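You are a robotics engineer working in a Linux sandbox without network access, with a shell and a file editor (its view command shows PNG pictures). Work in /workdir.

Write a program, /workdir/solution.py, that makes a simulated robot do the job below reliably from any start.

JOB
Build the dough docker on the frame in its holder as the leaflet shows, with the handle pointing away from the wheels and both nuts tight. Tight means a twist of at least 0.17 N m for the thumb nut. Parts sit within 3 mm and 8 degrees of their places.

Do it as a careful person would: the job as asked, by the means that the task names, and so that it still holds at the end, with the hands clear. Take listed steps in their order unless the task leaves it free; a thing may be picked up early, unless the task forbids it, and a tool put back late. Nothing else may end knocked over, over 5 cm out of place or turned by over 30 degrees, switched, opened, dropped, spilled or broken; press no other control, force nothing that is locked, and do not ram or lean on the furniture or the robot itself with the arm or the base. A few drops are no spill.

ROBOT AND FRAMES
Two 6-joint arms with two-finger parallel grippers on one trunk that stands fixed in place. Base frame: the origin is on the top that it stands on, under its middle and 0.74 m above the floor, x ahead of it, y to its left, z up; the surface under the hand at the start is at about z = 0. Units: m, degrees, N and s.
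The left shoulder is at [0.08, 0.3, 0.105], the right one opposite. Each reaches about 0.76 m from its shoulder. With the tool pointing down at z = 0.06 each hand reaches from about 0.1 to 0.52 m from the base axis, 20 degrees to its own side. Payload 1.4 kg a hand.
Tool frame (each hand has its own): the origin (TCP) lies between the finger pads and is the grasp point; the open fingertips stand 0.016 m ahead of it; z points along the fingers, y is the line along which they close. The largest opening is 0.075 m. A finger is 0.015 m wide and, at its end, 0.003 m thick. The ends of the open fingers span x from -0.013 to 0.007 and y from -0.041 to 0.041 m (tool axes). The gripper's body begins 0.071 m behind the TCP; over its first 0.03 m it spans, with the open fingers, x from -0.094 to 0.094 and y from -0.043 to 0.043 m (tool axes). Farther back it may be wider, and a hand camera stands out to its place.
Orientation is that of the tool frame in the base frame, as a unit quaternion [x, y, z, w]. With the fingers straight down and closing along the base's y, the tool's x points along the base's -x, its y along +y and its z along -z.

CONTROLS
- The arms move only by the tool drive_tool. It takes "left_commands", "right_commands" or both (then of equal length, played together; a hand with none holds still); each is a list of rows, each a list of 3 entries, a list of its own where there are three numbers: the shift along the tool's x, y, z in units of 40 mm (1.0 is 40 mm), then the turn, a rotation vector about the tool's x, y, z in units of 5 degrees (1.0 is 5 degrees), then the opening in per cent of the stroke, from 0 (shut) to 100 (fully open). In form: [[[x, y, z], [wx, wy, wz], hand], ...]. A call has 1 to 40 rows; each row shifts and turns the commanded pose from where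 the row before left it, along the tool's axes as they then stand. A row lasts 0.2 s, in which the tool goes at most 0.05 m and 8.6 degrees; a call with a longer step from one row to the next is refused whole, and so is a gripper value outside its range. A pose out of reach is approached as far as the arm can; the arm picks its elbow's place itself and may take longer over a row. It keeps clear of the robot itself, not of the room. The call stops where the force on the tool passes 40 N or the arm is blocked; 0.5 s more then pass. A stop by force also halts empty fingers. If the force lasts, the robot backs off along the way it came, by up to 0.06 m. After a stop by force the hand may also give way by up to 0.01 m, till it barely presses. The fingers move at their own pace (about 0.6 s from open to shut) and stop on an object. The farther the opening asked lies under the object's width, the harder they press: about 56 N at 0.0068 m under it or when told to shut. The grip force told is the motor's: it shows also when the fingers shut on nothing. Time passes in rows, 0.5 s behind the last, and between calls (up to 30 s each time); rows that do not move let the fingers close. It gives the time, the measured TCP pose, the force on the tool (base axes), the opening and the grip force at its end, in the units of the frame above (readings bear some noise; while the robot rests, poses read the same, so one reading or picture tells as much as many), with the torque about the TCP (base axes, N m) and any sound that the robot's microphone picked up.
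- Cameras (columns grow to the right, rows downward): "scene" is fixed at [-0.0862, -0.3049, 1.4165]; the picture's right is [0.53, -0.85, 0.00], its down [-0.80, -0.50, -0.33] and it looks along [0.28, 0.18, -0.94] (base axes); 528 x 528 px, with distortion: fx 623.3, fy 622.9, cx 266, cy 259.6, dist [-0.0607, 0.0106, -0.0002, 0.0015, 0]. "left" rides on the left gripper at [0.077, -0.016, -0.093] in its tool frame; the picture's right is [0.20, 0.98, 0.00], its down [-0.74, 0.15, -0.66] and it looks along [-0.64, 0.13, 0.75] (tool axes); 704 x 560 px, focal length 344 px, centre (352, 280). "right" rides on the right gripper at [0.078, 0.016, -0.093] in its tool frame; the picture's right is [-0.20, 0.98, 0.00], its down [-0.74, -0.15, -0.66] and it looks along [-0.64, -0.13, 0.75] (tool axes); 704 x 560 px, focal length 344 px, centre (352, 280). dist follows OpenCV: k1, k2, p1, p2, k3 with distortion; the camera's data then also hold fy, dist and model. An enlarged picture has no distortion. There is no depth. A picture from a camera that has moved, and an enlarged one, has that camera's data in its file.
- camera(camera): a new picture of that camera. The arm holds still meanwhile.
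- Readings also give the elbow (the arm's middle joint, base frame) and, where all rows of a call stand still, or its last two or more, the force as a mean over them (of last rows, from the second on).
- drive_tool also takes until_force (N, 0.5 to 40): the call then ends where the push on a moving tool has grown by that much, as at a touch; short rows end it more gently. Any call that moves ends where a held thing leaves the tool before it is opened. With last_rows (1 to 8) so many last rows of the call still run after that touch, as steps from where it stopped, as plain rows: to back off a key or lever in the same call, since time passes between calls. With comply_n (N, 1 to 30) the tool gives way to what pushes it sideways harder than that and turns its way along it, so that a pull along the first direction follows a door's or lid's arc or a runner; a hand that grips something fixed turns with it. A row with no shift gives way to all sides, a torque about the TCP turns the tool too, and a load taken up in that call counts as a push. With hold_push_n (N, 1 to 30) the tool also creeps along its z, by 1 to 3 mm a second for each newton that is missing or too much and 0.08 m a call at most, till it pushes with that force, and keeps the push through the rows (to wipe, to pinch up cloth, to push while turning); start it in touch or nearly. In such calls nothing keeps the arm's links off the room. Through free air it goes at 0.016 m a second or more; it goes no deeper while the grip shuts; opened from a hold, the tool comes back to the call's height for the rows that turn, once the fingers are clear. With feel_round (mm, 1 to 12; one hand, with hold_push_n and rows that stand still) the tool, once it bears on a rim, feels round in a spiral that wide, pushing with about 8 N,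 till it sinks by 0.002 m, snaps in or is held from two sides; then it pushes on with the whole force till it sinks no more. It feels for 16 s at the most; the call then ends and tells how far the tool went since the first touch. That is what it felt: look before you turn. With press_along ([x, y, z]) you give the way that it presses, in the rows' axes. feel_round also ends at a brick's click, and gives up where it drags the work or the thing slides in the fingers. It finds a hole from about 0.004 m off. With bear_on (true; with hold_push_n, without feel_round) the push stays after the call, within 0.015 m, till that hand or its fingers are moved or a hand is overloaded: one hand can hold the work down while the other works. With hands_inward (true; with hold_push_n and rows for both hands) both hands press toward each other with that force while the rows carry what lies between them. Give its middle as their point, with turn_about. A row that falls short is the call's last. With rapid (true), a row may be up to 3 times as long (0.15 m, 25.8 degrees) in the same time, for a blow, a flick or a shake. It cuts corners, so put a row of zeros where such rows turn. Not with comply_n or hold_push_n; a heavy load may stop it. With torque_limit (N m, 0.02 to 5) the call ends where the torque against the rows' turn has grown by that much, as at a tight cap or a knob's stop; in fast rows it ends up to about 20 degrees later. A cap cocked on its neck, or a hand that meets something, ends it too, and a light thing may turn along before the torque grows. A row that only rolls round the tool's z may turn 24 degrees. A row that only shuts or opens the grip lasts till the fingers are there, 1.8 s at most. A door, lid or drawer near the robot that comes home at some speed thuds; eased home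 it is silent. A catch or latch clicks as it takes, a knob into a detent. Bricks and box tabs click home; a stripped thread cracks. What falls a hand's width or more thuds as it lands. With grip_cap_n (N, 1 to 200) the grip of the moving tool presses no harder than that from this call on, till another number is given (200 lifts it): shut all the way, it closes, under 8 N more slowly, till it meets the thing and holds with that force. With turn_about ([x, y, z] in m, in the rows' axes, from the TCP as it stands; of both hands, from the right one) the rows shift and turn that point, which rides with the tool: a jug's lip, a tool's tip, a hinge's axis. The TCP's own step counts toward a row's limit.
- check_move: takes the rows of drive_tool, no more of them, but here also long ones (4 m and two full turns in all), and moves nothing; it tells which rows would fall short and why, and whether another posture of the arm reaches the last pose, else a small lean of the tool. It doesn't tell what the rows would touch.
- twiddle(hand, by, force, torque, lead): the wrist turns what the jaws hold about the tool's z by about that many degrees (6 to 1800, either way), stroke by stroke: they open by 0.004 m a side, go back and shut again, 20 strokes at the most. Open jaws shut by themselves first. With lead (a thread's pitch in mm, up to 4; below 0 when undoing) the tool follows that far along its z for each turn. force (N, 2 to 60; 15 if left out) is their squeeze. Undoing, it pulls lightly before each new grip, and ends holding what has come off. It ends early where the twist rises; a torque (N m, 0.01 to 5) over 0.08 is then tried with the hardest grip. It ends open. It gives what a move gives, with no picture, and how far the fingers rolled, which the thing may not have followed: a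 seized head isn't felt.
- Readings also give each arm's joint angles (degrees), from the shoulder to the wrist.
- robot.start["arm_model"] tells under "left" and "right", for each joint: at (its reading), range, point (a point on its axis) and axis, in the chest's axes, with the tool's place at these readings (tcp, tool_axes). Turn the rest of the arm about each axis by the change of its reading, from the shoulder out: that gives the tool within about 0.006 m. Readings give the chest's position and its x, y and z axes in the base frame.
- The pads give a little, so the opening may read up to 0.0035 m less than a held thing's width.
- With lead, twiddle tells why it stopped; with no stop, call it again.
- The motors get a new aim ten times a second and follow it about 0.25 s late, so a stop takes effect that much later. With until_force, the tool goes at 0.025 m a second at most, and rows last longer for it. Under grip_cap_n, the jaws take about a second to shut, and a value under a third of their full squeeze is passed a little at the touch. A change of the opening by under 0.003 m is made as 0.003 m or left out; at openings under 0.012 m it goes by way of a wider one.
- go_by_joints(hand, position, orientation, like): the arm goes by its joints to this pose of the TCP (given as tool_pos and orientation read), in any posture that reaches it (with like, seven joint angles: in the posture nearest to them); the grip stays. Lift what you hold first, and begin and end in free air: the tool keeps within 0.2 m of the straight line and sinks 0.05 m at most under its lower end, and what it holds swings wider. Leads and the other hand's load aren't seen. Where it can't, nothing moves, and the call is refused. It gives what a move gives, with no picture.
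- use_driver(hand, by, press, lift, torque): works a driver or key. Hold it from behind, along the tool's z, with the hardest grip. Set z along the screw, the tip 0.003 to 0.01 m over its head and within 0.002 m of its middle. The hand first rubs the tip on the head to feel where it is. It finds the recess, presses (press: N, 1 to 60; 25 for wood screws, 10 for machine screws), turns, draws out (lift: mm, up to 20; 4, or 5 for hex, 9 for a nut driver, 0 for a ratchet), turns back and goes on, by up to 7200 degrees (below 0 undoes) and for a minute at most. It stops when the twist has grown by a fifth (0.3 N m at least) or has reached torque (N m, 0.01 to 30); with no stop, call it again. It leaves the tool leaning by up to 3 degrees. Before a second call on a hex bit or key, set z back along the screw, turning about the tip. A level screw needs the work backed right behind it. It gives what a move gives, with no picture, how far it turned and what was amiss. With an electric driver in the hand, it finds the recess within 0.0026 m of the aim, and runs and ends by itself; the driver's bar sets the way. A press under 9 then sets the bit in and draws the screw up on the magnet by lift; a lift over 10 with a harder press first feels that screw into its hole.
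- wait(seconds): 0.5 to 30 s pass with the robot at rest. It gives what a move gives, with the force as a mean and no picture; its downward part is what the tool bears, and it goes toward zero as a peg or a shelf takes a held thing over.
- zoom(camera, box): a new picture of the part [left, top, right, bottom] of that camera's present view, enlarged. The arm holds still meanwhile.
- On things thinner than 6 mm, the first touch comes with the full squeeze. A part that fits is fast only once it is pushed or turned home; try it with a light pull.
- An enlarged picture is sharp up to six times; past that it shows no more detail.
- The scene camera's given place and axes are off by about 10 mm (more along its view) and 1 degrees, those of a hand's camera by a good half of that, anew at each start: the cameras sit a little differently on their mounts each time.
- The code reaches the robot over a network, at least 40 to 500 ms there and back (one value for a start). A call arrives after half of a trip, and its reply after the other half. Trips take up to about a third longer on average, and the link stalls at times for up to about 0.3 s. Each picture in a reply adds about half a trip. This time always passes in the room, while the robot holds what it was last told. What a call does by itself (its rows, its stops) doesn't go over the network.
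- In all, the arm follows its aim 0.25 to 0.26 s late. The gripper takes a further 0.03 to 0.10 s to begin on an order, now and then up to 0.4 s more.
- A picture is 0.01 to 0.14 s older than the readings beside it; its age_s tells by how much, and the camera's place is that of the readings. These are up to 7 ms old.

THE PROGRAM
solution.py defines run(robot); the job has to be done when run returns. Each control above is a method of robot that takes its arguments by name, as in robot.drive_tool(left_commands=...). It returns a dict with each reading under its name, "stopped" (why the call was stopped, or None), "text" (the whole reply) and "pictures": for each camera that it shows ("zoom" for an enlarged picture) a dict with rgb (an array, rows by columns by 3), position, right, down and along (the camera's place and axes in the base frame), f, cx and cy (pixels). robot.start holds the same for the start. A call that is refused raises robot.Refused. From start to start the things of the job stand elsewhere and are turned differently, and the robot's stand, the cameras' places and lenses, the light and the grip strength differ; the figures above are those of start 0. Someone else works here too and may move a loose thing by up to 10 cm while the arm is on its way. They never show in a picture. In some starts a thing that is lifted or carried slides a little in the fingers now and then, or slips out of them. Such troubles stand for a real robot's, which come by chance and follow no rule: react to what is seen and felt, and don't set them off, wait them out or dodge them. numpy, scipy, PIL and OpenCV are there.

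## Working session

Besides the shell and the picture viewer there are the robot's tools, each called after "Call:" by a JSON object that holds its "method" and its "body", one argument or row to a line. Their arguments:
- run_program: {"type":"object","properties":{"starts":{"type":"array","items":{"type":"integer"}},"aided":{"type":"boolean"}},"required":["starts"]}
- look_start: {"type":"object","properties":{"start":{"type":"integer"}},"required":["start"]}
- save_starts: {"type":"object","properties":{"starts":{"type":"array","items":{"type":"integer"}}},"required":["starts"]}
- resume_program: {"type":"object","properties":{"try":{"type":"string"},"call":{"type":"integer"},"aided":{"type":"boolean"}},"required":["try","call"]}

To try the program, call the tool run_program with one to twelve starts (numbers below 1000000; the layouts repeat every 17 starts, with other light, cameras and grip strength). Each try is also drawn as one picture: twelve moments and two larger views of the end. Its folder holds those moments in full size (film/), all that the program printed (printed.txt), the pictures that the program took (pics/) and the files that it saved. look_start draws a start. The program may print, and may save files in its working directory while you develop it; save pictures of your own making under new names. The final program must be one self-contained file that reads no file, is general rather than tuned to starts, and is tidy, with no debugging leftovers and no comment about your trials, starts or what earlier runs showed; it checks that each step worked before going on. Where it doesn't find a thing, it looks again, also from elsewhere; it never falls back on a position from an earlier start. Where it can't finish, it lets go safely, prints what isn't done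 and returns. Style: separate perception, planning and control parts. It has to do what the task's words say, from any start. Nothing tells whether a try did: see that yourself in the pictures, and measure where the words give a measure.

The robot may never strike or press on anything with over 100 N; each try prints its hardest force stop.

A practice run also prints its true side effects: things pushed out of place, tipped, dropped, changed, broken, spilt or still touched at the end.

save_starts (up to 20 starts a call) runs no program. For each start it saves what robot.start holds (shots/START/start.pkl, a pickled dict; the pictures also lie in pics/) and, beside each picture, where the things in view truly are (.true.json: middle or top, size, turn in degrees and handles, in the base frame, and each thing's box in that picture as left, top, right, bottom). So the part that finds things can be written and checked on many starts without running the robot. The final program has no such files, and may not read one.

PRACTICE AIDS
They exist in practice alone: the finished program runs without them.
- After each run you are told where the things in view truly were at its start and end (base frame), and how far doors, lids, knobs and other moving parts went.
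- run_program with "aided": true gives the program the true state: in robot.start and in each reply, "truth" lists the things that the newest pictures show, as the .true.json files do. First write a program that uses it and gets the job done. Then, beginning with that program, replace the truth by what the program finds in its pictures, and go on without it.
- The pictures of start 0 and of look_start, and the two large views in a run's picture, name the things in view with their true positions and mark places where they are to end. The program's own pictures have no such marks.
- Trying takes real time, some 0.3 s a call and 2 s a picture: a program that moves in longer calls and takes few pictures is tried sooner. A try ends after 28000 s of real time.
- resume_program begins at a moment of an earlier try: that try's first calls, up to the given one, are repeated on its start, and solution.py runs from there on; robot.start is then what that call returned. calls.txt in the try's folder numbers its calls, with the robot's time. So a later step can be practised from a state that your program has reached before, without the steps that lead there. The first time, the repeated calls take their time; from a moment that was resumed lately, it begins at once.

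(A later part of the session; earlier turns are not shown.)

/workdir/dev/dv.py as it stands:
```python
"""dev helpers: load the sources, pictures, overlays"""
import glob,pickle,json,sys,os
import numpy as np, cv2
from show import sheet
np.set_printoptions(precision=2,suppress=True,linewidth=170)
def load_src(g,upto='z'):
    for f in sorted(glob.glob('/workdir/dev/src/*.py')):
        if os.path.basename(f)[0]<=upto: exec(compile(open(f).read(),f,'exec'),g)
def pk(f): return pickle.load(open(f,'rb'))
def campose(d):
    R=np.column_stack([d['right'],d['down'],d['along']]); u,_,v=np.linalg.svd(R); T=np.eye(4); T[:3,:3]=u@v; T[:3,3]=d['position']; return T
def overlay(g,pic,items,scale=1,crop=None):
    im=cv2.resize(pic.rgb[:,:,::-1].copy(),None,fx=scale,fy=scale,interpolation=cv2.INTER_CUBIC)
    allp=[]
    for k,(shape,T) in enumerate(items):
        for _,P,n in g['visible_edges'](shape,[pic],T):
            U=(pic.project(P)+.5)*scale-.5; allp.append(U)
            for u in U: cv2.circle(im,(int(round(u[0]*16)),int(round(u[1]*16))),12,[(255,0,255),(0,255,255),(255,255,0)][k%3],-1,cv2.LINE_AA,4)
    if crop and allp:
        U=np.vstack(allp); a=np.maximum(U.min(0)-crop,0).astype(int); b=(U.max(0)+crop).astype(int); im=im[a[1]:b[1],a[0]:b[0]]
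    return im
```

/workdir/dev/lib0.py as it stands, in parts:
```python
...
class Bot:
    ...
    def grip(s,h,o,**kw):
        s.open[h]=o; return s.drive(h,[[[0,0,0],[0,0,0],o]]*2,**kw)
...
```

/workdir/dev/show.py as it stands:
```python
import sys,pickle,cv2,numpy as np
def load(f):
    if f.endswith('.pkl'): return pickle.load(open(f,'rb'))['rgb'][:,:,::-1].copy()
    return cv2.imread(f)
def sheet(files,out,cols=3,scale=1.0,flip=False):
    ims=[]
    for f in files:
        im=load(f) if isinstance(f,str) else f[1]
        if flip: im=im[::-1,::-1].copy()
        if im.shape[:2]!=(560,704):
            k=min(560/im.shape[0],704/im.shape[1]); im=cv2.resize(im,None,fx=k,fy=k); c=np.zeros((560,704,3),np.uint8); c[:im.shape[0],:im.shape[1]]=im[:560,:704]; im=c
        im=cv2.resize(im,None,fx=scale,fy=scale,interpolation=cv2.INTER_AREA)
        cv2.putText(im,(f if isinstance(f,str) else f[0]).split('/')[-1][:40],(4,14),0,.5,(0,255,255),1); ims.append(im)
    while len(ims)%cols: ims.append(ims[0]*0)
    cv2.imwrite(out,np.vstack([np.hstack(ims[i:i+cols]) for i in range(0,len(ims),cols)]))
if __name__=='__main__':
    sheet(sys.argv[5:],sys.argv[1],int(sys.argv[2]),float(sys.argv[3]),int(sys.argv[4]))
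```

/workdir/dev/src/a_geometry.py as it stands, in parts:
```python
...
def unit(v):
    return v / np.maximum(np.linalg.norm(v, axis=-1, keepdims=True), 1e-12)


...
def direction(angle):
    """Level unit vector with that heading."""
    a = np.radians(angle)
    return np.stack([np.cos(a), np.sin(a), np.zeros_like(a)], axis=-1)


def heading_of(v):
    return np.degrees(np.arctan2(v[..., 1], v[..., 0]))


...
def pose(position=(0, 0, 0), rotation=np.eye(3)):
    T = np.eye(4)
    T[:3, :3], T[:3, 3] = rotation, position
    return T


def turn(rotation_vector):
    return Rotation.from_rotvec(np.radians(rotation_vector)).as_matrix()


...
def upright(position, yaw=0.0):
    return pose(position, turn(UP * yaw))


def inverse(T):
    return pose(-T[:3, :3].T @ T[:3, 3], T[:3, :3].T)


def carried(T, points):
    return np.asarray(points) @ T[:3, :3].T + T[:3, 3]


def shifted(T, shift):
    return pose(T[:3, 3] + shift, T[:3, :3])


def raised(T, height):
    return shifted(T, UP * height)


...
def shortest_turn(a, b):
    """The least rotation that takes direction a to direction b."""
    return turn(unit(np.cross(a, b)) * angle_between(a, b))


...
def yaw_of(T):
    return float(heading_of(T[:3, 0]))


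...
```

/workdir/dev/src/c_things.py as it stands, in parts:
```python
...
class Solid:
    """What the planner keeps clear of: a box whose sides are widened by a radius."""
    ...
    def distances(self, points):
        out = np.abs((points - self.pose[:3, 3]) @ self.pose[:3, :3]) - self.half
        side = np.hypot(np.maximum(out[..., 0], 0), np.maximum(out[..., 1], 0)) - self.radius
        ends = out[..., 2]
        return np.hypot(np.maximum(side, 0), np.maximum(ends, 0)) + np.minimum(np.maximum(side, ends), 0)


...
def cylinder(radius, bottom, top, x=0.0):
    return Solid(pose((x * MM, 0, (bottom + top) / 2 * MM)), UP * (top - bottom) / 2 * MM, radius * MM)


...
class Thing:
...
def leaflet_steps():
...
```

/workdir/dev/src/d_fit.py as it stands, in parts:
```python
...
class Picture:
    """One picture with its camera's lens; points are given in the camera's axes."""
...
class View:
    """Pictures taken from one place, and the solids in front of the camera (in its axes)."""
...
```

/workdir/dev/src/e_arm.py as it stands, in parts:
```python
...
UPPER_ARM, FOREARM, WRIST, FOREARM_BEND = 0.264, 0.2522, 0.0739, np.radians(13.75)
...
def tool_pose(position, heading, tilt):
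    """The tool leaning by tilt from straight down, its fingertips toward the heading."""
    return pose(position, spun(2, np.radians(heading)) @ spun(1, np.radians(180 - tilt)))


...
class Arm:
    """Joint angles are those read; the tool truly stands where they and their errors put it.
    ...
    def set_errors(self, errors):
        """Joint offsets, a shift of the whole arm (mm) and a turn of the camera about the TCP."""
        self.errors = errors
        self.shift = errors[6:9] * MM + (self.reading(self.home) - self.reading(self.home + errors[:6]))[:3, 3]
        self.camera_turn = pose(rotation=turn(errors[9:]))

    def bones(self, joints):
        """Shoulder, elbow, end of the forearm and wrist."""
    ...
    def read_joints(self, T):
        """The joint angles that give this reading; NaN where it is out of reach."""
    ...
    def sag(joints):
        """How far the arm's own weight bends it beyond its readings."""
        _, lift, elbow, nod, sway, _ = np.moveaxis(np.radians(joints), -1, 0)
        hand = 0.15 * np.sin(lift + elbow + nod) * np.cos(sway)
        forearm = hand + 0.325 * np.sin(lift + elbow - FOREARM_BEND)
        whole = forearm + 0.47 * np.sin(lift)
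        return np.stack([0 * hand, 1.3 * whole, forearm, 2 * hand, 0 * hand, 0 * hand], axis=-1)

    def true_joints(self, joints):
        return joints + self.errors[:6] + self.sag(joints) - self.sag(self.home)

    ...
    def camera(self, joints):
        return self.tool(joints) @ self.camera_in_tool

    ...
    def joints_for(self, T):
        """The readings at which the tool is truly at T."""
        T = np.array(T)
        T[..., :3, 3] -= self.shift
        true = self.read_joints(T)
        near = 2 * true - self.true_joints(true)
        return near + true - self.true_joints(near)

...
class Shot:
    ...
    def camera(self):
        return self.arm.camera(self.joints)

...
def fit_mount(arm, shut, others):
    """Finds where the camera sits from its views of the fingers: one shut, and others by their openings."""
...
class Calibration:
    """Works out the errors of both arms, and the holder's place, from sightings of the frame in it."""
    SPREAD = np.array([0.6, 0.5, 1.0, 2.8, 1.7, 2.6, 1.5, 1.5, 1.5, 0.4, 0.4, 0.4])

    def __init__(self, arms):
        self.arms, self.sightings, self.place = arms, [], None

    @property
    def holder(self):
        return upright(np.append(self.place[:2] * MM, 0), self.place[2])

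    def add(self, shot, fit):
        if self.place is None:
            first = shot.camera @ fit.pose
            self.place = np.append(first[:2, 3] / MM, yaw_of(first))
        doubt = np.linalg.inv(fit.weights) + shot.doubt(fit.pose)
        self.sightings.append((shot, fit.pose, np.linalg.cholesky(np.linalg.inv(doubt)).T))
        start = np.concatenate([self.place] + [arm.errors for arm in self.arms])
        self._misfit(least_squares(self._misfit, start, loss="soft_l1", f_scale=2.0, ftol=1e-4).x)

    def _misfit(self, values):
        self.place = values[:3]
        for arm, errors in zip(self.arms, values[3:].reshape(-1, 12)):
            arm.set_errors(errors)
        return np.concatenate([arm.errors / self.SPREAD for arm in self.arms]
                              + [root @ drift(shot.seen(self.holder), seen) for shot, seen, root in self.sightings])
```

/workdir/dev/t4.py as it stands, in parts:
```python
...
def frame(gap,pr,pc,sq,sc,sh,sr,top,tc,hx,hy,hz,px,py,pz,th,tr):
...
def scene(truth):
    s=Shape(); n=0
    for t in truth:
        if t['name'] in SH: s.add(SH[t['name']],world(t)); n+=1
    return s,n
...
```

```bash
cd /workdir/dev; cat > t12.py <<'EOF'
from t11 import *
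G=[]
for r in sorted(glob.glob('/workdir/runs/007_*')):
    st=pk('/workdir/shots/%s/start.pkl'%r.split('start')[1])
    for h in ('left','right'):
        a=Arm(h,st); V={k:View([Picture.of(pk(f'{r}/{h}_{k}_z.pkl')),Picture.of(pk(f'{r}/{h}_{k}.pkl'))]) for k in ('open','shut')}
        a.mount=inverse(fit_mount(a,V['shut'],{75:V['open']}).pose)
        S=[o for o in O if o['run']==r and o['h']==h and o['sup']>.5 and o['count']>600]
        G.append((a,np.array([a.read_joints(o['C']@inverse(a.read_mount)) for o in S]),np.array([o['Ct'] for o in S]),np.array([min(1,o['count']/1500)**.5 for o in S])))
def mk(c,mode):
    def sag(joints):
        _,lift,elbow,nod,sway,roll=np.moveaxis(np.radians(joints),-1,0); p=lift+elbow+nod
        hand=.15*np.sin(p)*np.cos(sway)+.074*np.sin(p)*c[9]; fa=hand+.325*np.sin(lift+elbow-FOREARM_BEND); wh=fa+.47*np.sin(lift)
        sw=.15*np.cos(p)*np.sin(sway); ro=.02*(np.sin(p)*np.sin(roll)+0*sw)
        b=lambda t: np.tanh(t/.01)*(mode>0)
        return np.stack([0*p,c[0]*wh,c[1]*fa,c[2]*hand+c[5]*b(hand),c[3]*sw+c[6]*b(sw),c[4]*ro+c[7]*b(ro*5)],-1)
    return sag
def resid(a,q,Ct,w,e):
    a.set_errors(e); C=a.camera(q); P=Ct[:,:3,3]+Ct[:,:3,2]*.2; E=C@np.linalg.inv(Ct)
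    return np.r_[(np.c_[((E[:,:3,:3]@P[...,None])[...,0]+E[:,:3,3]-P)*1e3,np.degrees(Rotation.from_matrix(E[:,:3,:3]).as_rotvec())/.3]*w[:,None]).ravel(),e/Calibration.SPREAD]
for mode in (0,1):
    def f(x):
        Arm.sag=staticmethod(mk(x[:10],mode)); return np.concatenate([resid(*g,e) for g,e in zip(G,x[10:].reshape(-1,12))]+[x[:10]/10])
    n=[len(g[1])*6+12 for g in G]; Sp=np.zeros((sum(n)+10,10+12*len(G))); Sp[:,:10]=1
    for i,(a,b) in enumerate(zip(np.cumsum(n)-n,np.cumsum(n))): Sp[a:b,10+12*i:22+12*i]=1
    x0=np.zeros(10+12*len(G)); x0[:3]=1.3,1,2; print('before',least_squares(lambda y:f(np.r_[x0[:10],y]),x0[10:],loss='soft_l1',jac_sparsity=Sp[:,10:],ftol=1e-4).cost)
    s=least_squares(f,x0,loss='soft_l1',jac_sparsity=Sp,ftol=1e-5); print(mode,s.cost,s.x[:10]); X=s.x[10:].reshape(-1,12); print(X.mean(0),X.std(0))
    R=np.vstack([s.fun[a:b-12].reshape(-1,6) for a,b in zip(np.cumsum(n)-n,np.cumsum(n))]); print('res',1.48*np.median(np.abs(R),0)*[1,1,1,.3,.3,.3])
EOF
export OMP_NUM_THREADS=1; time python3 t12.py
```

```text
before 275.03941917779514
0 260.55129920014434 [ 1.15 -0.55  5.86  2.04  3.72  0.    0.    0.    0.    0.16]
[-0.13 -0.08 -0.04  0.28  0.53  0.39 -0.65  0.12  0.12 -0.06 -0.15  0.03] [0.42 0.21 0.31 2.38 1.45 2.23 0.6  0.95 0.56 0.44 0.2  0.12]
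res [0.53 0.69 0.52 0.28 0.16 0.13]
before 275.03941917779514
1 251.39897497732008 [ 1.   -0.28  3.81 21.91  3.2   0.15 -1.43 -0.01  0.    0.96]
[-0.12 -0.05 -0.03  0.01  0.53  0.39 -0.04  0.13  0.04 -0.06 -0.12  0.04] [0.42 0.21 0.33 2.38 1.43 2.22 0.59 0.93 0.54 0.43 0.19 0.1 ]
res [0.58 0.7  0.51 0.27 0.16 0.12]
real	0m13.745s
user	0m13.462s
sys	0m0.252s
```

```bash
cd /workdir/dev; python3 - <<'EOF'
import re
s=open('src/e_arm.py').read()
old=s[s.index("        hand = 0.15 * np.sin(lift"):s.index("    def true_joints")]
new='''        pitch = lift + elbow + nod
        hand = np.sin(pitch) * (0.15 * np.cos(sway) + 0.012)
        whole = hand + 0.325 * np.sin(lift + elbow - FOREARM_BEND) + 0.47 * np.sin(lift)
        return np.stack([0 * hand, whole, 0 * hand, 5.5 * hand, 0.3 * np.cos(pitch) * np.sin(sway), 0 * hand], axis=-1)

'''
s=s.replace(old,new).replace("[0.6, 0.5, 1.0, 2.8, 1.7, 2.6, 1.5, 1.5, 1.5, 0.4, 0.4, 0.4]","[0.5, 0.35, 0.5, 2.6, 1.6, 2.4, 1.0, 1.0, 1.0, 0.45, 0.3, 0.2]")
open('src/e_arm.py','w').write(s)
EOF
export OMP_NUM_THREADS=1; python3 t11.py | cut -c1-20,75-200 | head -12
cat > src/g_plan.py <<'EOF'
# =============================================================================
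# Planning: what the arms must keep clear of
# =============================================================================
TABLE = box((-2000, -2000, -500), (2000, 2000, 0))
TRUNK = cylinder(58, 0, 900)


@lru_cache(maxsize=32)
def finger_balls(opening):
    """Balls (x, y, z, radius) that fill both fingers at that opening (mm), in the tool's axes."""
    balls = []
    for z in (14, 10, 6, 2, -3, -8, -14, -21, -30, -41):
        thickness = np.interp(z, (-48, -13.3, 16), (20.5, 6.4, 1.8))
        radius = max(thickness / 2, 2.0)
        front = np.interp(z, (-48, -25, 16), (-58, -40, -7.4))
        for x in np.linspace(front + radius, 7.2 - radius, round((7.2 - front) / (2.4 * radius)) + 1):
            balls += [(x, side * (opening + thickness) / 2, z, radius) for side in (-1, 1)]
    return np.array(balls) * MM


def gripper_balls(arm):
    camera = arm.read_mount[:3, 3] / MM
    balls = [(x, y, -69, 17) for x in (-80, -55, -30, -5) for y in (-36, -12, 12, 36)]
    balls += [(-44, 0, -105, 32), (-44, 0, -140, 32), (-44, 0, -170, 42), (*camera, 17)]
    balls += [(*(camera + share * ((-20, 0, -125) - camera)), 8) for share in (0.3, 0.5, 0.7)]
    return np.array(balls) * MM


def part_balls(kind, hold):
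    """Balls that fill a held part, in the tool's axes."""
    low, high = np.array(kind.solids[-1].half), kind.height * MM
    radius = min(high, kind.width * MM) / 2
    reach = np.maximum(low[:2] + kind.solids[-1].radius - radius, 0)
    spots = [np.linspace(-r, r, round(2 * r / radius) + 1) for r in (*reach, high / 2 - radius)]
    centres = np.array(list(itertools.product(*spots)))
    if kind.solids[-1].radius:
        centres[:, :2] *= np.minimum(1, reach[0] / (np.linalg.norm(centres[:, :2], axis=1, keepdims=True) + 1e-9))
    centres = carried(hold, centres + kind.solids[-1].pose[:3, 3])
    return np.column_stack([centres, np.full(len(centres), radius)])


def rod_between(a, b, radius):
    return Solid(pose((a + b) / 2, shortest_turn(UP, b - a)), UP * (np.linalg.norm(b - a) / 2 + 0.6 * radius), radius)


def arm_solids(arm, joints):
    shoulder, elbow, knuckle, wrist = arm.bones(joints)
    tool = arm.tool(joints)
    return [rod_between(shoulder, elbow, 0.05), rod_between(elbow, knuckle, 0.06), rod_between(knuckle, wrist, 0.045),
            box((-100, -60, -170), (15, 60, 16)).at(tool), box((0, -35, -130), (95, 35, -75)).at(tool)]


def foot_solids(arm):
    place = pose((*arm.base[:2], 0))
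    return [cylinder(52, 0, 165).at(place), box((-40, -102, 0), (40, 102, 8)).at(place)]


def gaps(balls, solids, horizon=0.03):
    """For each stack of balls (n, m, 4) the least gap to any of the solids, up to the horizon."""
    least = np.full(len(balls), horizon)
    if not len(balls):
        return least
    middle = balls[..., :3].mean(1)
    extent = (np.linalg.norm(balls[..., :3] - middle[:, None], axis=-1) + balls[..., 3]).max(1)
    for solid in solids:
        near = np.flatnonzero(solid.distances(middle) < extent + horizon)
        if len(near):
            least[near] = np.minimum(least[near], (solid.distances(balls[near, :, :3]) - balls[near, :, 3]).min(1))
    return least


def placed(balls, poses):
    centres = balls[:, :3] @ poses[:, :3, :3].transpose(0, 2, 1) + poses[:, None, :3, 3]
    return np.concatenate([centres, np.broadcast_to(balls[:, 3:], centres.shape[:2] + (1,))], axis=-1)


def balls_along(a, b, shares, radius):
    centres = a[:, None] + np.array(shares)[:, None] * (b - a)[:, None]
    return np.concatenate([centres, np.full(centres.shape[:2] + (1,), radius)], axis=-1)


class Room:
    """The free room of one arm, with the other arm at the given joint angles."""

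    def __init__(self, arm, scene, other, other_joints):
        self.arm, self.scene = arm, scene
        self.far = scene.furniture() + [TRUNK] + foot_solids(other) + arm_solids(other, other_joints)
        self.fixed = self.far + foot_solids(arm) + scene.fixtures()

    def things(self, but=None):
        return [solid for thing in self.scene.things() if thing is not but for solid in thing.solids()]

    def finger_gap(self, tools, opening, but=None):
        return gaps(placed(finger_balls(round(opening)), tools), self.fixed + self.things(but))

    def body_gap(self, joints, tools):
        shoulder, elbow, knuckle, wrist = self.arm.bones(joints)
        gripper = placed(gripper_balls(self.arm), tools)
        upper_arm = balls_along(shoulder, elbow, (0.3, 0.55, 0.8, 1.0), 0.042)
        forearm = np.concatenate([balls_along(elbow, knuckle, (0.25, 0.5, 0.75, 1.0), 0.045),
                                  balls_along(knuckle, wrist, (0.5,), 0.042)], axis=1)
        own = np.linalg.norm(gripper[:, :, None, :3] - upper_arm[:, None, :, :3], axis=-1) - gripper[:, :, 3:] - 0.042
        near = self.fixed + self.things() + [TABLE]
        return np.min([gaps(gripper, near), gaps(forearm, near), gaps(upper_arm, self.far), own.min((1, 2))], axis=0)

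    def gap(self, joints, opening, load=None):
        """The least gap of the whole arm, and of the balls that it carries, to anything."""
        tools = self.arm.tool(joints)
        balls = finger_balls(round(opening)) if load is None else np.vstack([finger_balls(round(opening)), load])
        return np.minimum(self.body_gap(joints, tools), gaps(placed(balls, tools), self.fixed + self.things() + [TABLE]))

    def cost(self, tools, opening, but=None):
        """How awkward each pose is for work at close quarters; infinite where it can't be taken."""
        shape, tools = tools.shape[:-2], tools.reshape(-1, 4, 4)
        joints = self.arm.joints_for(tools)
        slack = self.arm.slack(joints)
        cost = np.full(len(tools), np.inf)
        good = np.flatnonzero(slack > 3)
        body = self.body_gap(joints[good], tools[good]) / MM
        good, body = good[body > 3], body[body > 3]
        fingers = self.finger_gap(tools[good], opening, but) / MM
        floor = gaps(placed(finger_balls(round(opening)), tools[good]), [TABLE]) / MM
        awkward = (np.maximum(1 - slack[good] / 12, 0) ** 2 * 6 + np.maximum(1 - body / 15, 0) ** 2 * 8
                   + np.maximum(1 - fingers / 8, 0) ** 2 * 6 + (joints[good, 4] / 60) ** 2 + (joints[good, 5] / 110) ** 2)
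        cost[good] = np.where((fingers > 1.2) & (floor > 1.2), awkward, np.inf)
        return cost.reshape(shape)

    def route(self, start, goal, opening, load=None):
        """Joint angles to pass through from start to goal, clear of everything; None if there is no way."""
        ends = self.arm.tool(np.array([start, goal]))[:, :3, 3]
        end_gaps = self.gap(np.array([start, goal]), opening, load)
        known = {}

        def free(a, b, margin):
            key = (a.tobytes(), b.tobytes(), margin)
            if key not in known:
                joints = np.linspace(a, b, int(np.abs(b - a).max() / 1.5) + 3)
                away = np.linalg.norm(self.arm.tool(joints)[:, None, :3, 3] - ends, axis=-1)
                needed = np.minimum(margin, (end_gaps - 1.5 * MM + 0.25 * away).min(1))
                known[key] = bool(np.all(self.gap(joints, opening, load) >= needed))
            return known[key]

        outs, ins = self.stopovers(start), self.stopovers(goal)
        ways = [[]] + [[via] for via in outs + ins] + [[a, b] for a in outs for b in ins]
        ways = sorted(([start, *way, goal] for way in ways),
                      key=lambda way: np.abs(np.diff(way, axis=0)).max(1).sum() + 8 * len(way))
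        for margin in (22 * MM, 10 * MM):
            for way in ways:
                if all(free(a, b, margin) for a, b in zip(way[:1] + way[-2:0:-1], way[1:2] + way[:1:-1])):
                    return way[1:]
        return None

    def stopovers(self, joints):
        """Postures above this one and nearer to the shoulder."""
        T = self.arm.tool(joints)
        inward = unit((self.arm.base - T[:3, 3]) * (1, 1, 0))
        poses = [shifted(T, UP * up + inward * back) for up in (0.03, 0.07, 0.13) for back in (0, 0.07)]
        poses += [tool_pose((*self.arm.base[:2], 0) + reach * direction(joints[0]) + UP * height, joints[0], 35)
                  for reach, height in ((0.27, 0.13), (0.27, 0.25), (0.38, 0.23))]
        return [via for via in self.arm.joints_for(np.array(poses)) if self.arm.slack(via) > 2]


# =============================================================================
# Planning: grasps
# =============================================================================
HOVER = 40 * MM           # above a grasp, where the hand looks before it goes down
APPROACH = 22.0           # mm of a part's underside above the studs, where the hand looks before it goes down
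FINGER_PLAY = 14.0        # mm by which the fingers open wider than the part
RELEASE_PLAY = 8.0


@lru_cache(maxsize=8)
def grips(kind):
    """Tool poses in the part's axes that take it between the fingertips, and what each costs."""
    poses, costs = [], []
    for (x, height), heading, tilt in itertools.product(kind.sites, (0, 180), range(-50, 61, 5)):
        if heading and kind.spin < 360:
            continue
        R = tool_pose((0, 0, 0), heading, tilt)[:3, :3]
        lowest = R @ (np.copysign(7.0, tilt), 0, 16)
        lead = np.interp(tilt, (-25, 25), (-1, 1)) * (7.5 if kind is WHEEL else 5.5 if height < 4 else 3.5)
        over = R @ (lead, 0, 16)
        poses.append(pose(np.array([x - over[0], 0, height - lowest[2]]) * MM, R))
        costs.append(((tilt - 32) / 20) ** 2 + (20 if kind is WHEEL and not 25 <= abs(tilt) <= 60 else 0))
    return np.array(poses), np.array(costs)


def spins(step, finest=10):
    return np.array([upright((0, 0, 0), angle) for angle in np.arange(0, 360, step or finest)])


@dataclass
class Transfer:
    """How a part is taken from where it lies, and where it is taken to."""
    arm: Arm
    thing: Thing
    grip: np.ndarray      # the tool in the part's axes
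    pick: np.ndarray      # the tool where it takes the part
    goal: np.ndarray      # the part where it is to end
    cost: float


def lifted(poses, heights):
    poses = np.repeat(poses[..., None, :, :], len(heights), axis=-3)
    poses[..., 2, 3] += heights
    return poses


def pick_costs(room, thing):
    """The best tool pose for each grip on a part, and its cost."""
    kind = thing.kind
    poses, costs = grips(kind)
    tools = (thing.pose @ spins(kind.spin))[None] @ poses[:, None]
    cost = room.cost(tools, kind.width + FINGER_PLAY, thing)
    fine = np.isfinite(cost)
    cost[fine] += 0.3 * room.cost(lifted(tools[fine], [HOVER / 2, HOVER]), kind.width + FINGER_PLAY, thing).sum(1)
    return tools[np.arange(len(poses)), cost.argmin(1)], cost.min(1) + costs


def descent(step):
    """Heights (m) above its seat that a part passes on its way down."""
    top = STUD_TOP + APPROACH - step.z
    return np.linspace(top, 1.5, int(top / 9) + 2) * MM


def mount_costs(room, step):
    """The best pose of the seated part for each grip, and its cost; the farther it must slide alone, the more."""
    kind = step.kind
    poses, _ = grips(kind)
    seats = room.scene.frame @ step.seat @ spins(kind.spin if kind.spin > 90 else 0)
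    heights = descent(step)
    tools = seats[None] @ poses[:, None]
    worst, left = np.zeros(tools.shape[:2]), np.full(tools.shape[:2], np.inf)
    going = np.ones(tools.shape[:2], bool)
    for height in heights:
        cost = room.cost(lifted(tools[going], [height])[:, 0], kind.width + RELEASE_PLAY)
        needed = step.z * MM + height > (SHOULDER - min(kind.height, 20) - 8) * MM
        fine = np.isfinite(cost) if needed else cost < worst[going] + 4
        going[going] = fine
        if needed:
            worst[going] = np.maximum(worst[going], cost[fine])
            left[~going] = np.inf
        left[going] = height
    cost = worst + (left / 0.035) ** 2
    return seats[cost.argmin(1)], cost.min(1)


def plan_mounting(rooms, things, step):
    """The cheapest way to take one of these parts straight to its seat; None if there is none."""
    best = None
    for room in rooms:
        seats, mounting = mount_costs(room, step)
        for thing in things if np.isfinite(mounting).any() else ():
            picks, picking = pick_costs(room, thing)
            k = np.argmin(picking + mounting)
            if picking[k] + mounting[k] < (best.cost if best else np.inf):
                best = Transfer(room.arm, thing, grips(step.kind)[0][k], picks[k], seats[k], picking[k] + mounting[k])
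    return best


EOF
cat > src/f_scene.py <<'EOF'
# =============================================================================
# Perception: what is known of the table
# =============================================================================
class Scene:
    def __init__(self):
        self.holder = self.frame = self.leaflet = self.rest = None
        self.loose, self.mounted = [], []

    def things(self):
        return self.loose + self.mounted

    def furniture(self):
        """The leaflet, and all behind it."""
        if self.leaflet is None:
            return []
        depth = LEAFLET_LENGTH * np.sin(np.radians(LEAFLET_LEAN))
        board = box((0, -LEAFLET_WIDTH / 2, 0), (120, LEAFLET_WIDTH / 2, LEAFLET_LENGTH))
        return [board.at(self.leaflet @ pose(rotation=turn([0, LEAFLET_LEAN, 0]))),
                box((depth, -1500, 0), (depth + 500, 1500, 1000)).at(self.leaflet)]

    def fixtures(self):
        solids = []
        if self.holder is not None:
            solids += [box((-65, -40, 0), (65, 40, PLATE_TOP)).at(self.holder),
                       box((-86, -12, 0), (86, 12, 7)).at(self.holder)]
            solids += [cylinder(radius, 0, top, x).at(self.frame) for x in (ROUND_POST, SQUARE_POST)
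                       for radius, top in ((6, SHOULDER), (3, STUD_TOP))]
        if self.rest is not None:
            solids += [box((-29, -17, 0), (29, 17, REST_HEIGHT)).at(self.rest), box((-50, -12, 0), (50, 12, 6)).at(self.rest)]
        return solids


EOF
cat > t13.py <<'EOF'
from dv import *
load_src(globals(),'g')
import time
NAMES={'docker wheel':WHEEL,'spacer ring':RING,'long sleeve':SLEEVE,'docker handle':HANDLE,'top link':LINK,'thumb nut':NUT}
def true_pose(t):
    c=np.array(t['centre']); c[2]=0 if t['name']!='top link' else .012
    if t['name']=='docker handle': c=c-direction(float(t['yaw']))*.055
    if t['name']=='leaflet': return upright(c-direction(t['yaw']+90.)*.0965,t['yaw']+90)
    return upright(c,t['yaw'])
def truth_of(n):
    T={}
    for f in glob.glob(f'/workdir/shots/{n}/pics/*.true.json'):
        j=json.load(open(f))
        for t in (j if isinstance(j,list) else j['things']): T[(t['name'],tuple(t['centre']))]=t
    if os.path.exists(f'/workdir/runs/007_start{n}/truth.json'): T={i:t for i,t in enumerate(json.load(open(f'/workdir/runs/007_start{n}/truth.json')))}
    return list(T.values())
def true_scene(T):
    s=Scene()
    for t in T:
        if t['name'] in NAMES: s.loose.append(Thing(NAMES[t['name']],true_pose(t)))
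        if t['name']=='docker frame': s.frame=s.holder=true_pose(t)
        if t['name']=='leaflet': s.leaflet=true_pose(t)
        if t['name']=='top link': s.rest=raised(true_pose(t),-.012)
    return s
def park(a): return a.joints_for(tool_pose((.24,.42*a.outward,.22),30*a.outward,30))
def ht(T): return '%4.0f/%3.0f'%(heading_of(T[:3,1])-90 if 1 else 0, np.degrees(np.arctan2(T[:3,2]@np.cross(T[:3,1],UP),-T[2,2])))
if __name__=='__main__':
  for n in map(int,sys.argv[1:]):
    st=pk(f'/workdir/shots/{n}/start.pkl'); arms=[Arm(h,st) for h in ('left','right')]; s=true_scene(truth_of(n)); print('layout',n,len(s.loose),s.leaflet is not None)
    for step in leaflet_steps():
        t=time.time(); rooms=[Room(a,s,b,park(b)) for a,b in (arms,arms[::-1])]
        th=[x for x in s.loose if x.kind is step.kind]; p=plan_mounting(rooms,th,step)
        if p: print('  %-12s %-5s'%(step.kind.name,p.arm.side),p.thing.pose[:2,3],'pick',ht(p.pick),'put',ht(p.goal@p.grip),p.grip[:3,3].round(3)*1e3,'cost %.1f  %.1fs'%(p.cost,time.time()-t)); s.loose.remove(p.thing)
        else: print('  %-12s NONE'%step.kind.name,[x.pose[:2,3] for x in th],[mount_costs(r,step)[1].min().round(1) for r in rooms],[[pick_costs(r,x)[1].min().round(1) for r in rooms] for x in th]); th and s.loose.remove(th[0])
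        s.mounted.append(Thing(step.kind,s.frame@step.seat))
EOF
python3 t13.py 0 11
```

```text
_start0 frame err [ 
     left [-0.4 -0.1mean [-0.2 -0.2 -0.2  0.5  0.  -0.2] max [1.2 1.2 0.5 1.  0.1 0.4]
     right [ 0.1  0. mean [ 0.6 -1.8  1.1 -1.3  0.2  0.1] max [1.1 2.5 1.2 1.5 0.2 0.1]
start11 frame err [3
     left [-0.   0.2mean [ 1.5  0.9 -0.7  0.1 -0.  -0.3] max [3.  1.8 1.6 0.6 0.1 0.5]
     right [-0.4  0. mean [ 0.9  0.9 -0.5 -0.6  0.1  0.3] max [2.5 2.7 2.7 1.1 0.3 0.6]
start13 frame err [-
     left [-0.4 -0.1mean [ 1.3 -1.3 -2.2  0.9  0.1 -0.3] max [1.3 1.7 3.7 1.6 0.3 0.4]
     right [-0.4  0. mean [ 0.7 -1.2 -0.2 -0.7  0.4  0.4] max [2.  1.4 1.5 0.8 0.5 0.7]
start14 frame err [-
     left [ 0.1  0. mean [ 0.4  0.1 -1.3  0.2  0.1 -0.2] max [0.9 1.5 1.7 0.5 0.3 0.4]
     right [ 0.2  0. mean [-0.1 -0.9 -0.3 -0.9 -0.2  0.2] max [0.1 0.9 0.3 0.9 0.2 0.2]
layout 0 15 True
  wheel        left  [0.31 0.15] pick  -29/ 40 put  -40/ 40 [-5.  0. 24.] cost 1.3  0.3s
  spacer ring  left  [0.37 0.23] pick  -12/ 40 put  -40/ 40 [-6.  0. 19.] cost 0.8  0.5s
  wheel        left  [0.27 0.42] pick   42/ 35 put  -40/ 35 [-3.  0. 24.] cost 0.4  0.3s
  spacer ring  left  [0.31 0.31] pick    4/ 35 put  -40/ 35 [-5.  0. 19.] cost 0.1  0.4s
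  wheel        left  [0.23 0.19] pick  -33/ 30 put  -40/ 30 [-2.  0. 24.] cost 0.0  0.3s
  spacer ring  left  [0.3  0.24] pick  -17/ 30 put  -40/ 30 [-3.  0. 19.] cost 0.0  0.3s
  wheel        left  [0.45 0.13] pick   -6/ 30 put  -40/ 30 [-2.  0. 24.] cost 0.1  0.2s
  spacer ring  left  [0.41 0.39] pick   10/ 30 put  -40/ 30 [-3.  0. 19.] cost 0.0  0.2s
  wheel        right [ 0.52 -0.14] pick   22/ 35 put   40/ 35 [-3.  0. 24.] cost 0.1  0.1s
  sleeve       right [ 0.59 -0.41] pick  -11/ 40 put   40/ 40 [-8.  0. 45.] cost 0.5  0.6s
  handle       right [ 0.41 -0.19] pick -262/-25 put  -90/-25 [ 6.  0. 22.] cost 14.1  0.2s
  sleeve       right [ 0.37 -0.41] pick  -18/ 30 put   30/ 30 [-5.  0. 45.] cost 0.0  0.4s
  top link     left  [ 0.34 -0.22] pick  -90/ 45 put  -90/ 45 [-7.  0. 18.] cost 2.5  0.1s
  thumb nut    left  [ 0.29 -0.09] pick  -58/ 30 put  -40/ 30 [-5.  0. 22.] cost 0.1  0.2s
  thumb nut    right [ 0.5 -0.3] pick    5/ 30 put   30/ 30 [-5.  0. 22.] cost 0.1  0.1s
layout 11 16 True
  wheel        right [0.27 0.23] pick   69/ 40 put   35/ 40 [-5.  0. 24.] cost 1.3  0.4s
  spacer ring  right [ 0.46 -0.19] pick   17/ 40 put   35/ 40 [-6.  0. 19.] cost 0.8  0.6s
  wheel        left  [0.34 0.16] pick  -23/ 35 put  -35/ 35 [-3.  0. 24.] cost 0.3  0.3s
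  spacer ring  right [0.23 0.15] pick   67/ 35 put   35/ 35 [-5.  0. 19.] cost 0.1  0.4s
  wheel        right [0.12 0.07] pick   90/ 30 put   35/ 30 [-2.  0. 24.] cost 0.0  0.3s
  spacer ring  right [0.42 0.11] pick   53/ 30 put   35/ 30 [-3.  0. 19.] cost 0.0  0.4s
  wheel        left  [0.45 0.25] pick  -14/ 35 put  -35/ 35 [-3.  0. 24.] cost 0.0  0.2s
  spacer ring  left  [ 0.32 -0.01] pick  -46/ 35 put  -35/ 35 [-5.  0. 19.] cost 0.0  0.3s
  wheel        right [ 0.24 -0.06] pick   68/ 30 put   35/ 30 [-2.  0. 24.] cost 0.1  0.2s
  sleeve       right [ 0.51 -0.3 ] pick   -3/ 45 put   75/ 45 [-9.  0. 44.] cost 1.2  0.5s
  handle       NONE [array([ 0.39, -0.15])] [np.float64(0.6), np.float64(inf)] [[np.float64(0.1), np.float64(1.3)]]
  sleeve       right [ 0.46 -0.29] pick   -3/ 35 put   25/ 35 [-6.  0. 45.] cost 0.0  0.4s
  top link     NONE [array([ 0.54, -0.27])] [np.float64(0.0), np.float64(inf)] [[np.float64(inf), np.float64(1.7)]]
  thumb nut    right [ 0.63 -0.24] pick    2/ 35 put   35/ 35 [-6.  0. 22.] cost 0.1  0.1s
  thumb nut    right [ 0.68 -0.43] pick  -15/ 45 put   25/ 45 [-9.  0. 21.] cost 0.5  0.1s
```

```bash
cd /workdir/dev; python3 - <<'EOF'
s=open('src/g_plan.py').read()
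s=s.replace('''    def finger_gap(self, tools, opening, but=None):
        return gaps(placed(finger_balls(round(opening)), tools), self.fixed + self.things(but))

    def body_gap(self, joints, tools):''','''    def body_gap(self, joints, tools, solids):''')
s=s.replace("        near = self.fixed + self.things() + [TABLE]\n        return np.min([gaps(gripper, near), gaps(forearm, near),","        return np.min([gaps(gripper, solids), gaps(forearm, solids),")
s=s.replace("        return np.minimum(self.body_gap(joints, tools), gaps(placed(balls, tools), self.fixed + self.things() + [TABLE]))",
"        solids = self.fixed + self.things() + [TABLE]\n        return np.minimum(self.body_gap(joints, tools, solids), gaps(placed(balls, tools), solids))")
s=s.replace('''    def cost(self, tools, opening, but=None):
        """How awkward each pose is for work at close quarters; infinite where it can't be taken."""''','''    def cost(self, tools, opening, target=None):
        """How awkward each pose is, with the fingers round the target; infinite where it can't be taken."""''')
s=s.replace('''        body = self.body_gap(joints[good], tools[good]) / MM
        good, body = good[body > 3], body[body > 3]
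        fingers = self.finger_gap(tools[good], opening, but) / MM
        floor = gaps(placed(finger_balls(round(opening)), tools[good]), [TABLE]) / MM
''','''        solids = self.fixed + self.things(but=target)
        body = self.body_gap(joints[good], tools[good], solids + [TABLE] + (target.solids() if target else [])) / MM
        good, body = good[body > 3], body[body > 3]
        balls = placed(finger_balls(round(opening)), tools[good])
        fingers, floor = gaps(balls, solids) / MM, gaps(balls, [TABLE]) / MM
''')
i=s.index("@dataclass\nclass Transfer")
s=s[:i]+'''@dataclass
class Transfer:
    """How a part is taken from where it lies, and where it is taken to."""
    arm: Arm
    thing: Thing
    grip: np.ndarray      # the tool in the part's axes
    pick: np.ndarray      # the tool where it takes the part
    goal: np.ndarray      # the part where it is to end
    mounts: bool          # on its seat, or else on the table for a better grip
    cost: float


def lifted(poses, heights):
    poses = np.repeat(poses[..., None, :, :], len(heights), axis=-3)
    poses[..., 2, 3] += heights
    return poses


def pick_costs(room, thing):
    """For each grip on a part, the best tool pose and its cost."""
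    kind = thing.kind
    poses, costs = grips(kind)
    tools = (thing.pose @ spins(kind.spin))[None] @ poses[:, None]
    cost = room.cost(tools, kind.width + FINGER_PLAY, thing)
    fine = np.isfinite(cost)
    cost[fine] += 0.3 * room.cost(lifted(tools[fine], [HOVER / 2, HOVER]), kind.width + FINGER_PLAY, thing).sum(1)
    return tools[np.arange(len(poses)), cost.argmin(1)], cost.min(1) + costs / 2


def free_descent(room, step, tools):
    """How far above its seat (m) each grip must let the part go, and how awkward the way there is."""
    top = STUD_TOP + APPROACH - step.z
    worst, left = np.zeros(len(tools)), np.full(len(tools), np.inf)
    going = np.arange(len(tools))
    for height in np.linspace(top, 1.5, int(top / 7) + 2):
        cost = room.cost(lifted(tools[going], [height * MM])[:, 0], step.kind.width + RELEASE_PLAY)
        if step.z + height > SHOULDER - min(step.kind.height, 20) - 8:
            worst[going] = np.maximum(worst[going], cost)
        going = going[cost < worst[going] + 4]
        left[going] = height * MM
    return left, worst


def mount_costs(room, step):
    """For each grip, the best pose of the seated part and its cost."""
    kind = step.kind
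    poses, costs = grips(kind)
    seats = room.scene.frame @ step.seat @ spins(kind.spin if kind.spin > 90 else 0)
    left, worst = free_descent(room, step, (seats[None] @ poses[:, None]).reshape(-1, 4, 4))
    cost = (worst + (left / 0.035) ** 2).reshape(len(poses), -1)
    return seats[cost.argmin(1)], cost.min(1) + costs / 2


def spare_places(room, kind):
    """Clear places on the table, in reach of both arms, where a part may be set down."""
    grid = np.array([(x, y, 0.01) for x in np.arange(0.18, 0.43, 0.02) for y in np.arange(-0.4, 0.41, 0.02)])
    clear = np.min([solid.distances(grid) for solid in room.fixed + room.things()], axis=0)
    middle = kind.solids[0].pose[:3, 3] * (1, 1, 0)
    places = []
    for _ in range(6):
        spot = grid[np.argmax(np.minimum(clear, 0.11) - 0.08 * np.abs(grid[:, 1]))] * (1, 1, 0)
        clear[np.linalg.norm(grid - spot, axis=1) < 0.1] = 0
        places += [pose(spot) @ spin @ pose(-middle) for spin in spins(30 if kind.spin > 90 else 360)
                   if kind.spin <= 90 or yaw_of(spin) % 360 < kind.spin]
    solids = room.fixed + room.things()
    return [T for T in places if gaps(part_balls(kind, T)[None], solids)[0] > 15 * MM]


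def plan_transfer(rooms, things, step):
    """The next move of one of these parts: to its seat, or to where a grip for that can be had."""
    poses = grips(step.kind)[0]
    seats, mounting = map(np.array, zip(*[mount_costs(room, step) for room in rooms]))

    def table(stops):
        return map(np.array, zip(*[zip(*[pick_costs(room, stop) for room in rooms]) for stop in stops]))

    def cheapest(total):
        return np.unravel_index(total.argmin(), total.shape), total.min()

    picks, picking = table(things)
    (i, a, k), cost = cheapest(picking + mounting)
    best = Transfer(rooms[a].arm, things[i], poses[k], picks[i, a, k], seats[a, k], True, cost)
    stops = [Thing(step.kind, T) for T in spare_places(rooms[0], step.kind)] if cost > REGRIP + mounting.min() else []
    if stops:
        puts, putting = table(stops)
        rest = (putting + mounting).min((1, 2))
        hops = (putting[:, None] + putting[None]).min((2, 3)) + REGRIP
        for _ in range(2):
            rest = np.minimum(rest, (hops + rest).min(1))
        (i, j, a, k), cost = cheapest(picking[:, None] + (putting + rest[:, None, None])[None] + REGRIP)
        if cost < best.cost:
            best = Transfer(rooms[a].arm, things[i], poses[k], picks[i, a, k], puts[j, a, k] @ inverse(poses[k]), False, cost)
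    return best if np.isfinite(best.cost) else None


'''
s=s.replace("RELEASE_PLAY = 8.0\n","RELEASE_PLAY = 8.0\nREGRIP = 5.0              # the cost of setting a part down and taking it again\n")
open('src/g_plan.py','w').write(s)
s=open('t13.py').read()
s=s[:s.index("    for step in leaflet_steps():")]+'''    for step in leaflet_steps():
      for k in range(4):
        t=time.time(); rooms=[Room(a,s,b,park(b)) for a,b in (arms,arms[::-1])]
        th=[x for x in s.loose if x.kind is step.kind]
        if not th: print('  missing',step.kind.name); break
        p=plan_transfer(rooms,th,step)
        if not p: print('  %-12s NONE'%step.kind.name,[x.pose[:2,3] for x in th],[mount_costs(r,step)[1].min().round(1) for r in rooms],[[pick_costs(r,x)[1].min().round(1) for r in rooms] for x in th]); s.loose.remove(th[0]); break
        if not p.mounts or p.cost>3 or step.kind in(HANDLE,LINK): print('  %-12s %-5s'%(step.kind.name,p.arm.side),p.thing.pose[:2,3],'pick',ht(p.pick),'put',ht(p.goal@p.grip),p.grip[:3,3].round(3)*1e3,'cost %.1f  %.1fs'%(p.cost,time.time()-t),'' if p.mounts else p.goal[:2,3])
        if p.mounts: s.loose.remove(p.thing); break
        p.thing.pose=p.goal
      s.mounted.append(Thing(step.kind,s.frame@step.seat))
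'''
open('t13.py','w').write(s)
EOF
export OMP_NUM_THREADS=1; (python3 t13.py 0 2 5 7 9 > /tmp/o1.txt & python3 t13.py 11 13 14 15 16 > /tmp/o2.txt; wait); cat /tmp/o1.txt /tmp/o2.txt
```

```text
layout 0 15 True
  handle       left  [ 0.41 -0.19] pick  -82/ 35 put   30/ 35 [37.  0. 20.] cost 7.5  1.7s [0.43 0.21]
  handle       right [0.43 0.21] pick   30/ 45 put -270/ 45 [39.  0. 19.] cost 1.6  0.2s 
  top link     left  [ 0.34 -0.22] pick  -90/ 45 put  -90/ 45 [-7.  0. 18.] cost 2.5  0.1s 
layout 2 15 True
  spacer ring  left  [0.14 0.29] pick   40/-30 put   80/-30 [ 3.  0. 19.] cost 14.5  0.6s 
  handle       right [ 0.24 -0.1 ] pick   15/ 35 put -270/ 35 [ 8.  0. 22.] cost 1.3  0.2s 
  top link     left  [ 0.3  -0.27] pick  -88/ 45 put  -90/ 45 [-7.  0. 18.] cost 2.2  0.1s 
  thumb nut    right [ 0.43 -0.18] pick   -2/ -5 put   50/ -5 [ 1.  0. 22.] cost 10.4  0.6s [ 0.24 -0.08]
layout 5 15 True
  handle       right [ 0.45 -0.32] pick  -78/ 45 put -270/ 45 [39.  0. 19.] cost 3.4  0.2s 
  top link     left  [ 0.34 -0.21] pick  -90/ 45 put  -90/ 45 [-7.  0. 18.] cost 2.5  0.1s 
layout 7 15 False
  handle       left  [ 0.15 -0.06] pick -153/ 25 put   30/ 25 [ 6.  0. 22.] cost 9.3  1.6s [0.47 0.19]
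  handle       right [0.47 0.19] pick   30/ 45 put -270/ 45 [39.  0. 19.] cost 2.6  0.1s 
  top link     left  [ 0.34 -0.27] pick  -90/ 50 put  -90/ 50 [-9.  0. 17.] cost 3.2  0.1s 
layout 9 15 True
  handle       right [ 0.48 -0.14] pick   50/ 40 put -270/ 40 [10.  0. 30.] cost 4.0  0.1s 
  top link     left  [ 0.35 -0.22] pick  -88/ 45 put  -90/ 45 [-7.  0. 18.] cost 2.4  0.1s 
layout 11 16 True
  handle       right [ 0.39 -0.15] pick  -71/ 25 put   90/ 25 [ 6.  0. 22.] cost 8.2  1.7s [ 0.18 -0.04]
  handle       left  [ 0.18 -0.04] pick  -90/ 45 put  -45/ 45 [-7.  0. 29.] cost 1.3  0.1s 
  top link     right [ 0.54 -0.27] pick  -45/ 30 put   90/ 30 [-3.  0. 19.] cost 7.2  0.5s [0.18 0.  ]
  top link     left  [0.18 0.  ] pick  -90/ 40 put  -45/ 40 [-6.  0. 18.] cost 0.4  0.0s 
layout 13 15 True
  handle       right [ 0.65 -0.41] pick -249/-45 put -240/-45 [-7.  0. 29.] cost 37.0  1.7s [ 0.23 -0.11]
  handle       left  [ 0.23 -0.11] pick  -60/ 45 put  -45/ 45 [-7.  0. 29.] cost 1.1  0.1s 
  top link     right [ 0.53 -0.26] pick  -41/ 30 put   90/ 30 [-3.  0. 19.] cost 7.2  0.5s [0.18 0.  ]
  top link     left  [0.18 0.  ] pick  -90/ 40 put  -45/ 40 [-6.  0. 18.] cost 0.4  0.0s 
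  thumb nut    right [ 0.56 -0.16] pick   82/ 40 put   25/ 40 [-8.  0. 22.] cost 4.4  0.1s 
layout 14 15 True
  handle       right [ 0.43 -0.28] pick   46/ 35 put -270/ 35 [ 8.  0. 30.] cost 1.8  0.2s 
  top link     left  [ 0.3  -0.28] pick  -97/ 45 put  -90/ 45 [-7.  0. 18.] cost 3.0  0.1s 
layout 15 15 False
  handle       right [ 0.54 -0.14] pick  -48/ 45 put -270/ 45 [39.  0. 19.] cost 4.0  0.1s 
  top link     left  [ 0.34 -0.12] pick  -90/ 45 put  -90/ 45 [-7.  0. 18.] cost 2.9  0.1s 
layout 16 15 True
  handle       right [ 0.53 -0.09] pick   88/ 30 put    0/ 30 [-3.  0. 22.] cost 10.2  1.7s [0.3  0.16]
  handle       left  [0.3  0.16] pick    0/ 50 put  -90/ 50 [-8.  0. 29.] cost 3.3  0.1s 
  top link     left  [ 0.35 -0.21] pick  -86/ 45 put  -90/ 45 [-7.  0. 18.] cost 2.4  0.1s 
```

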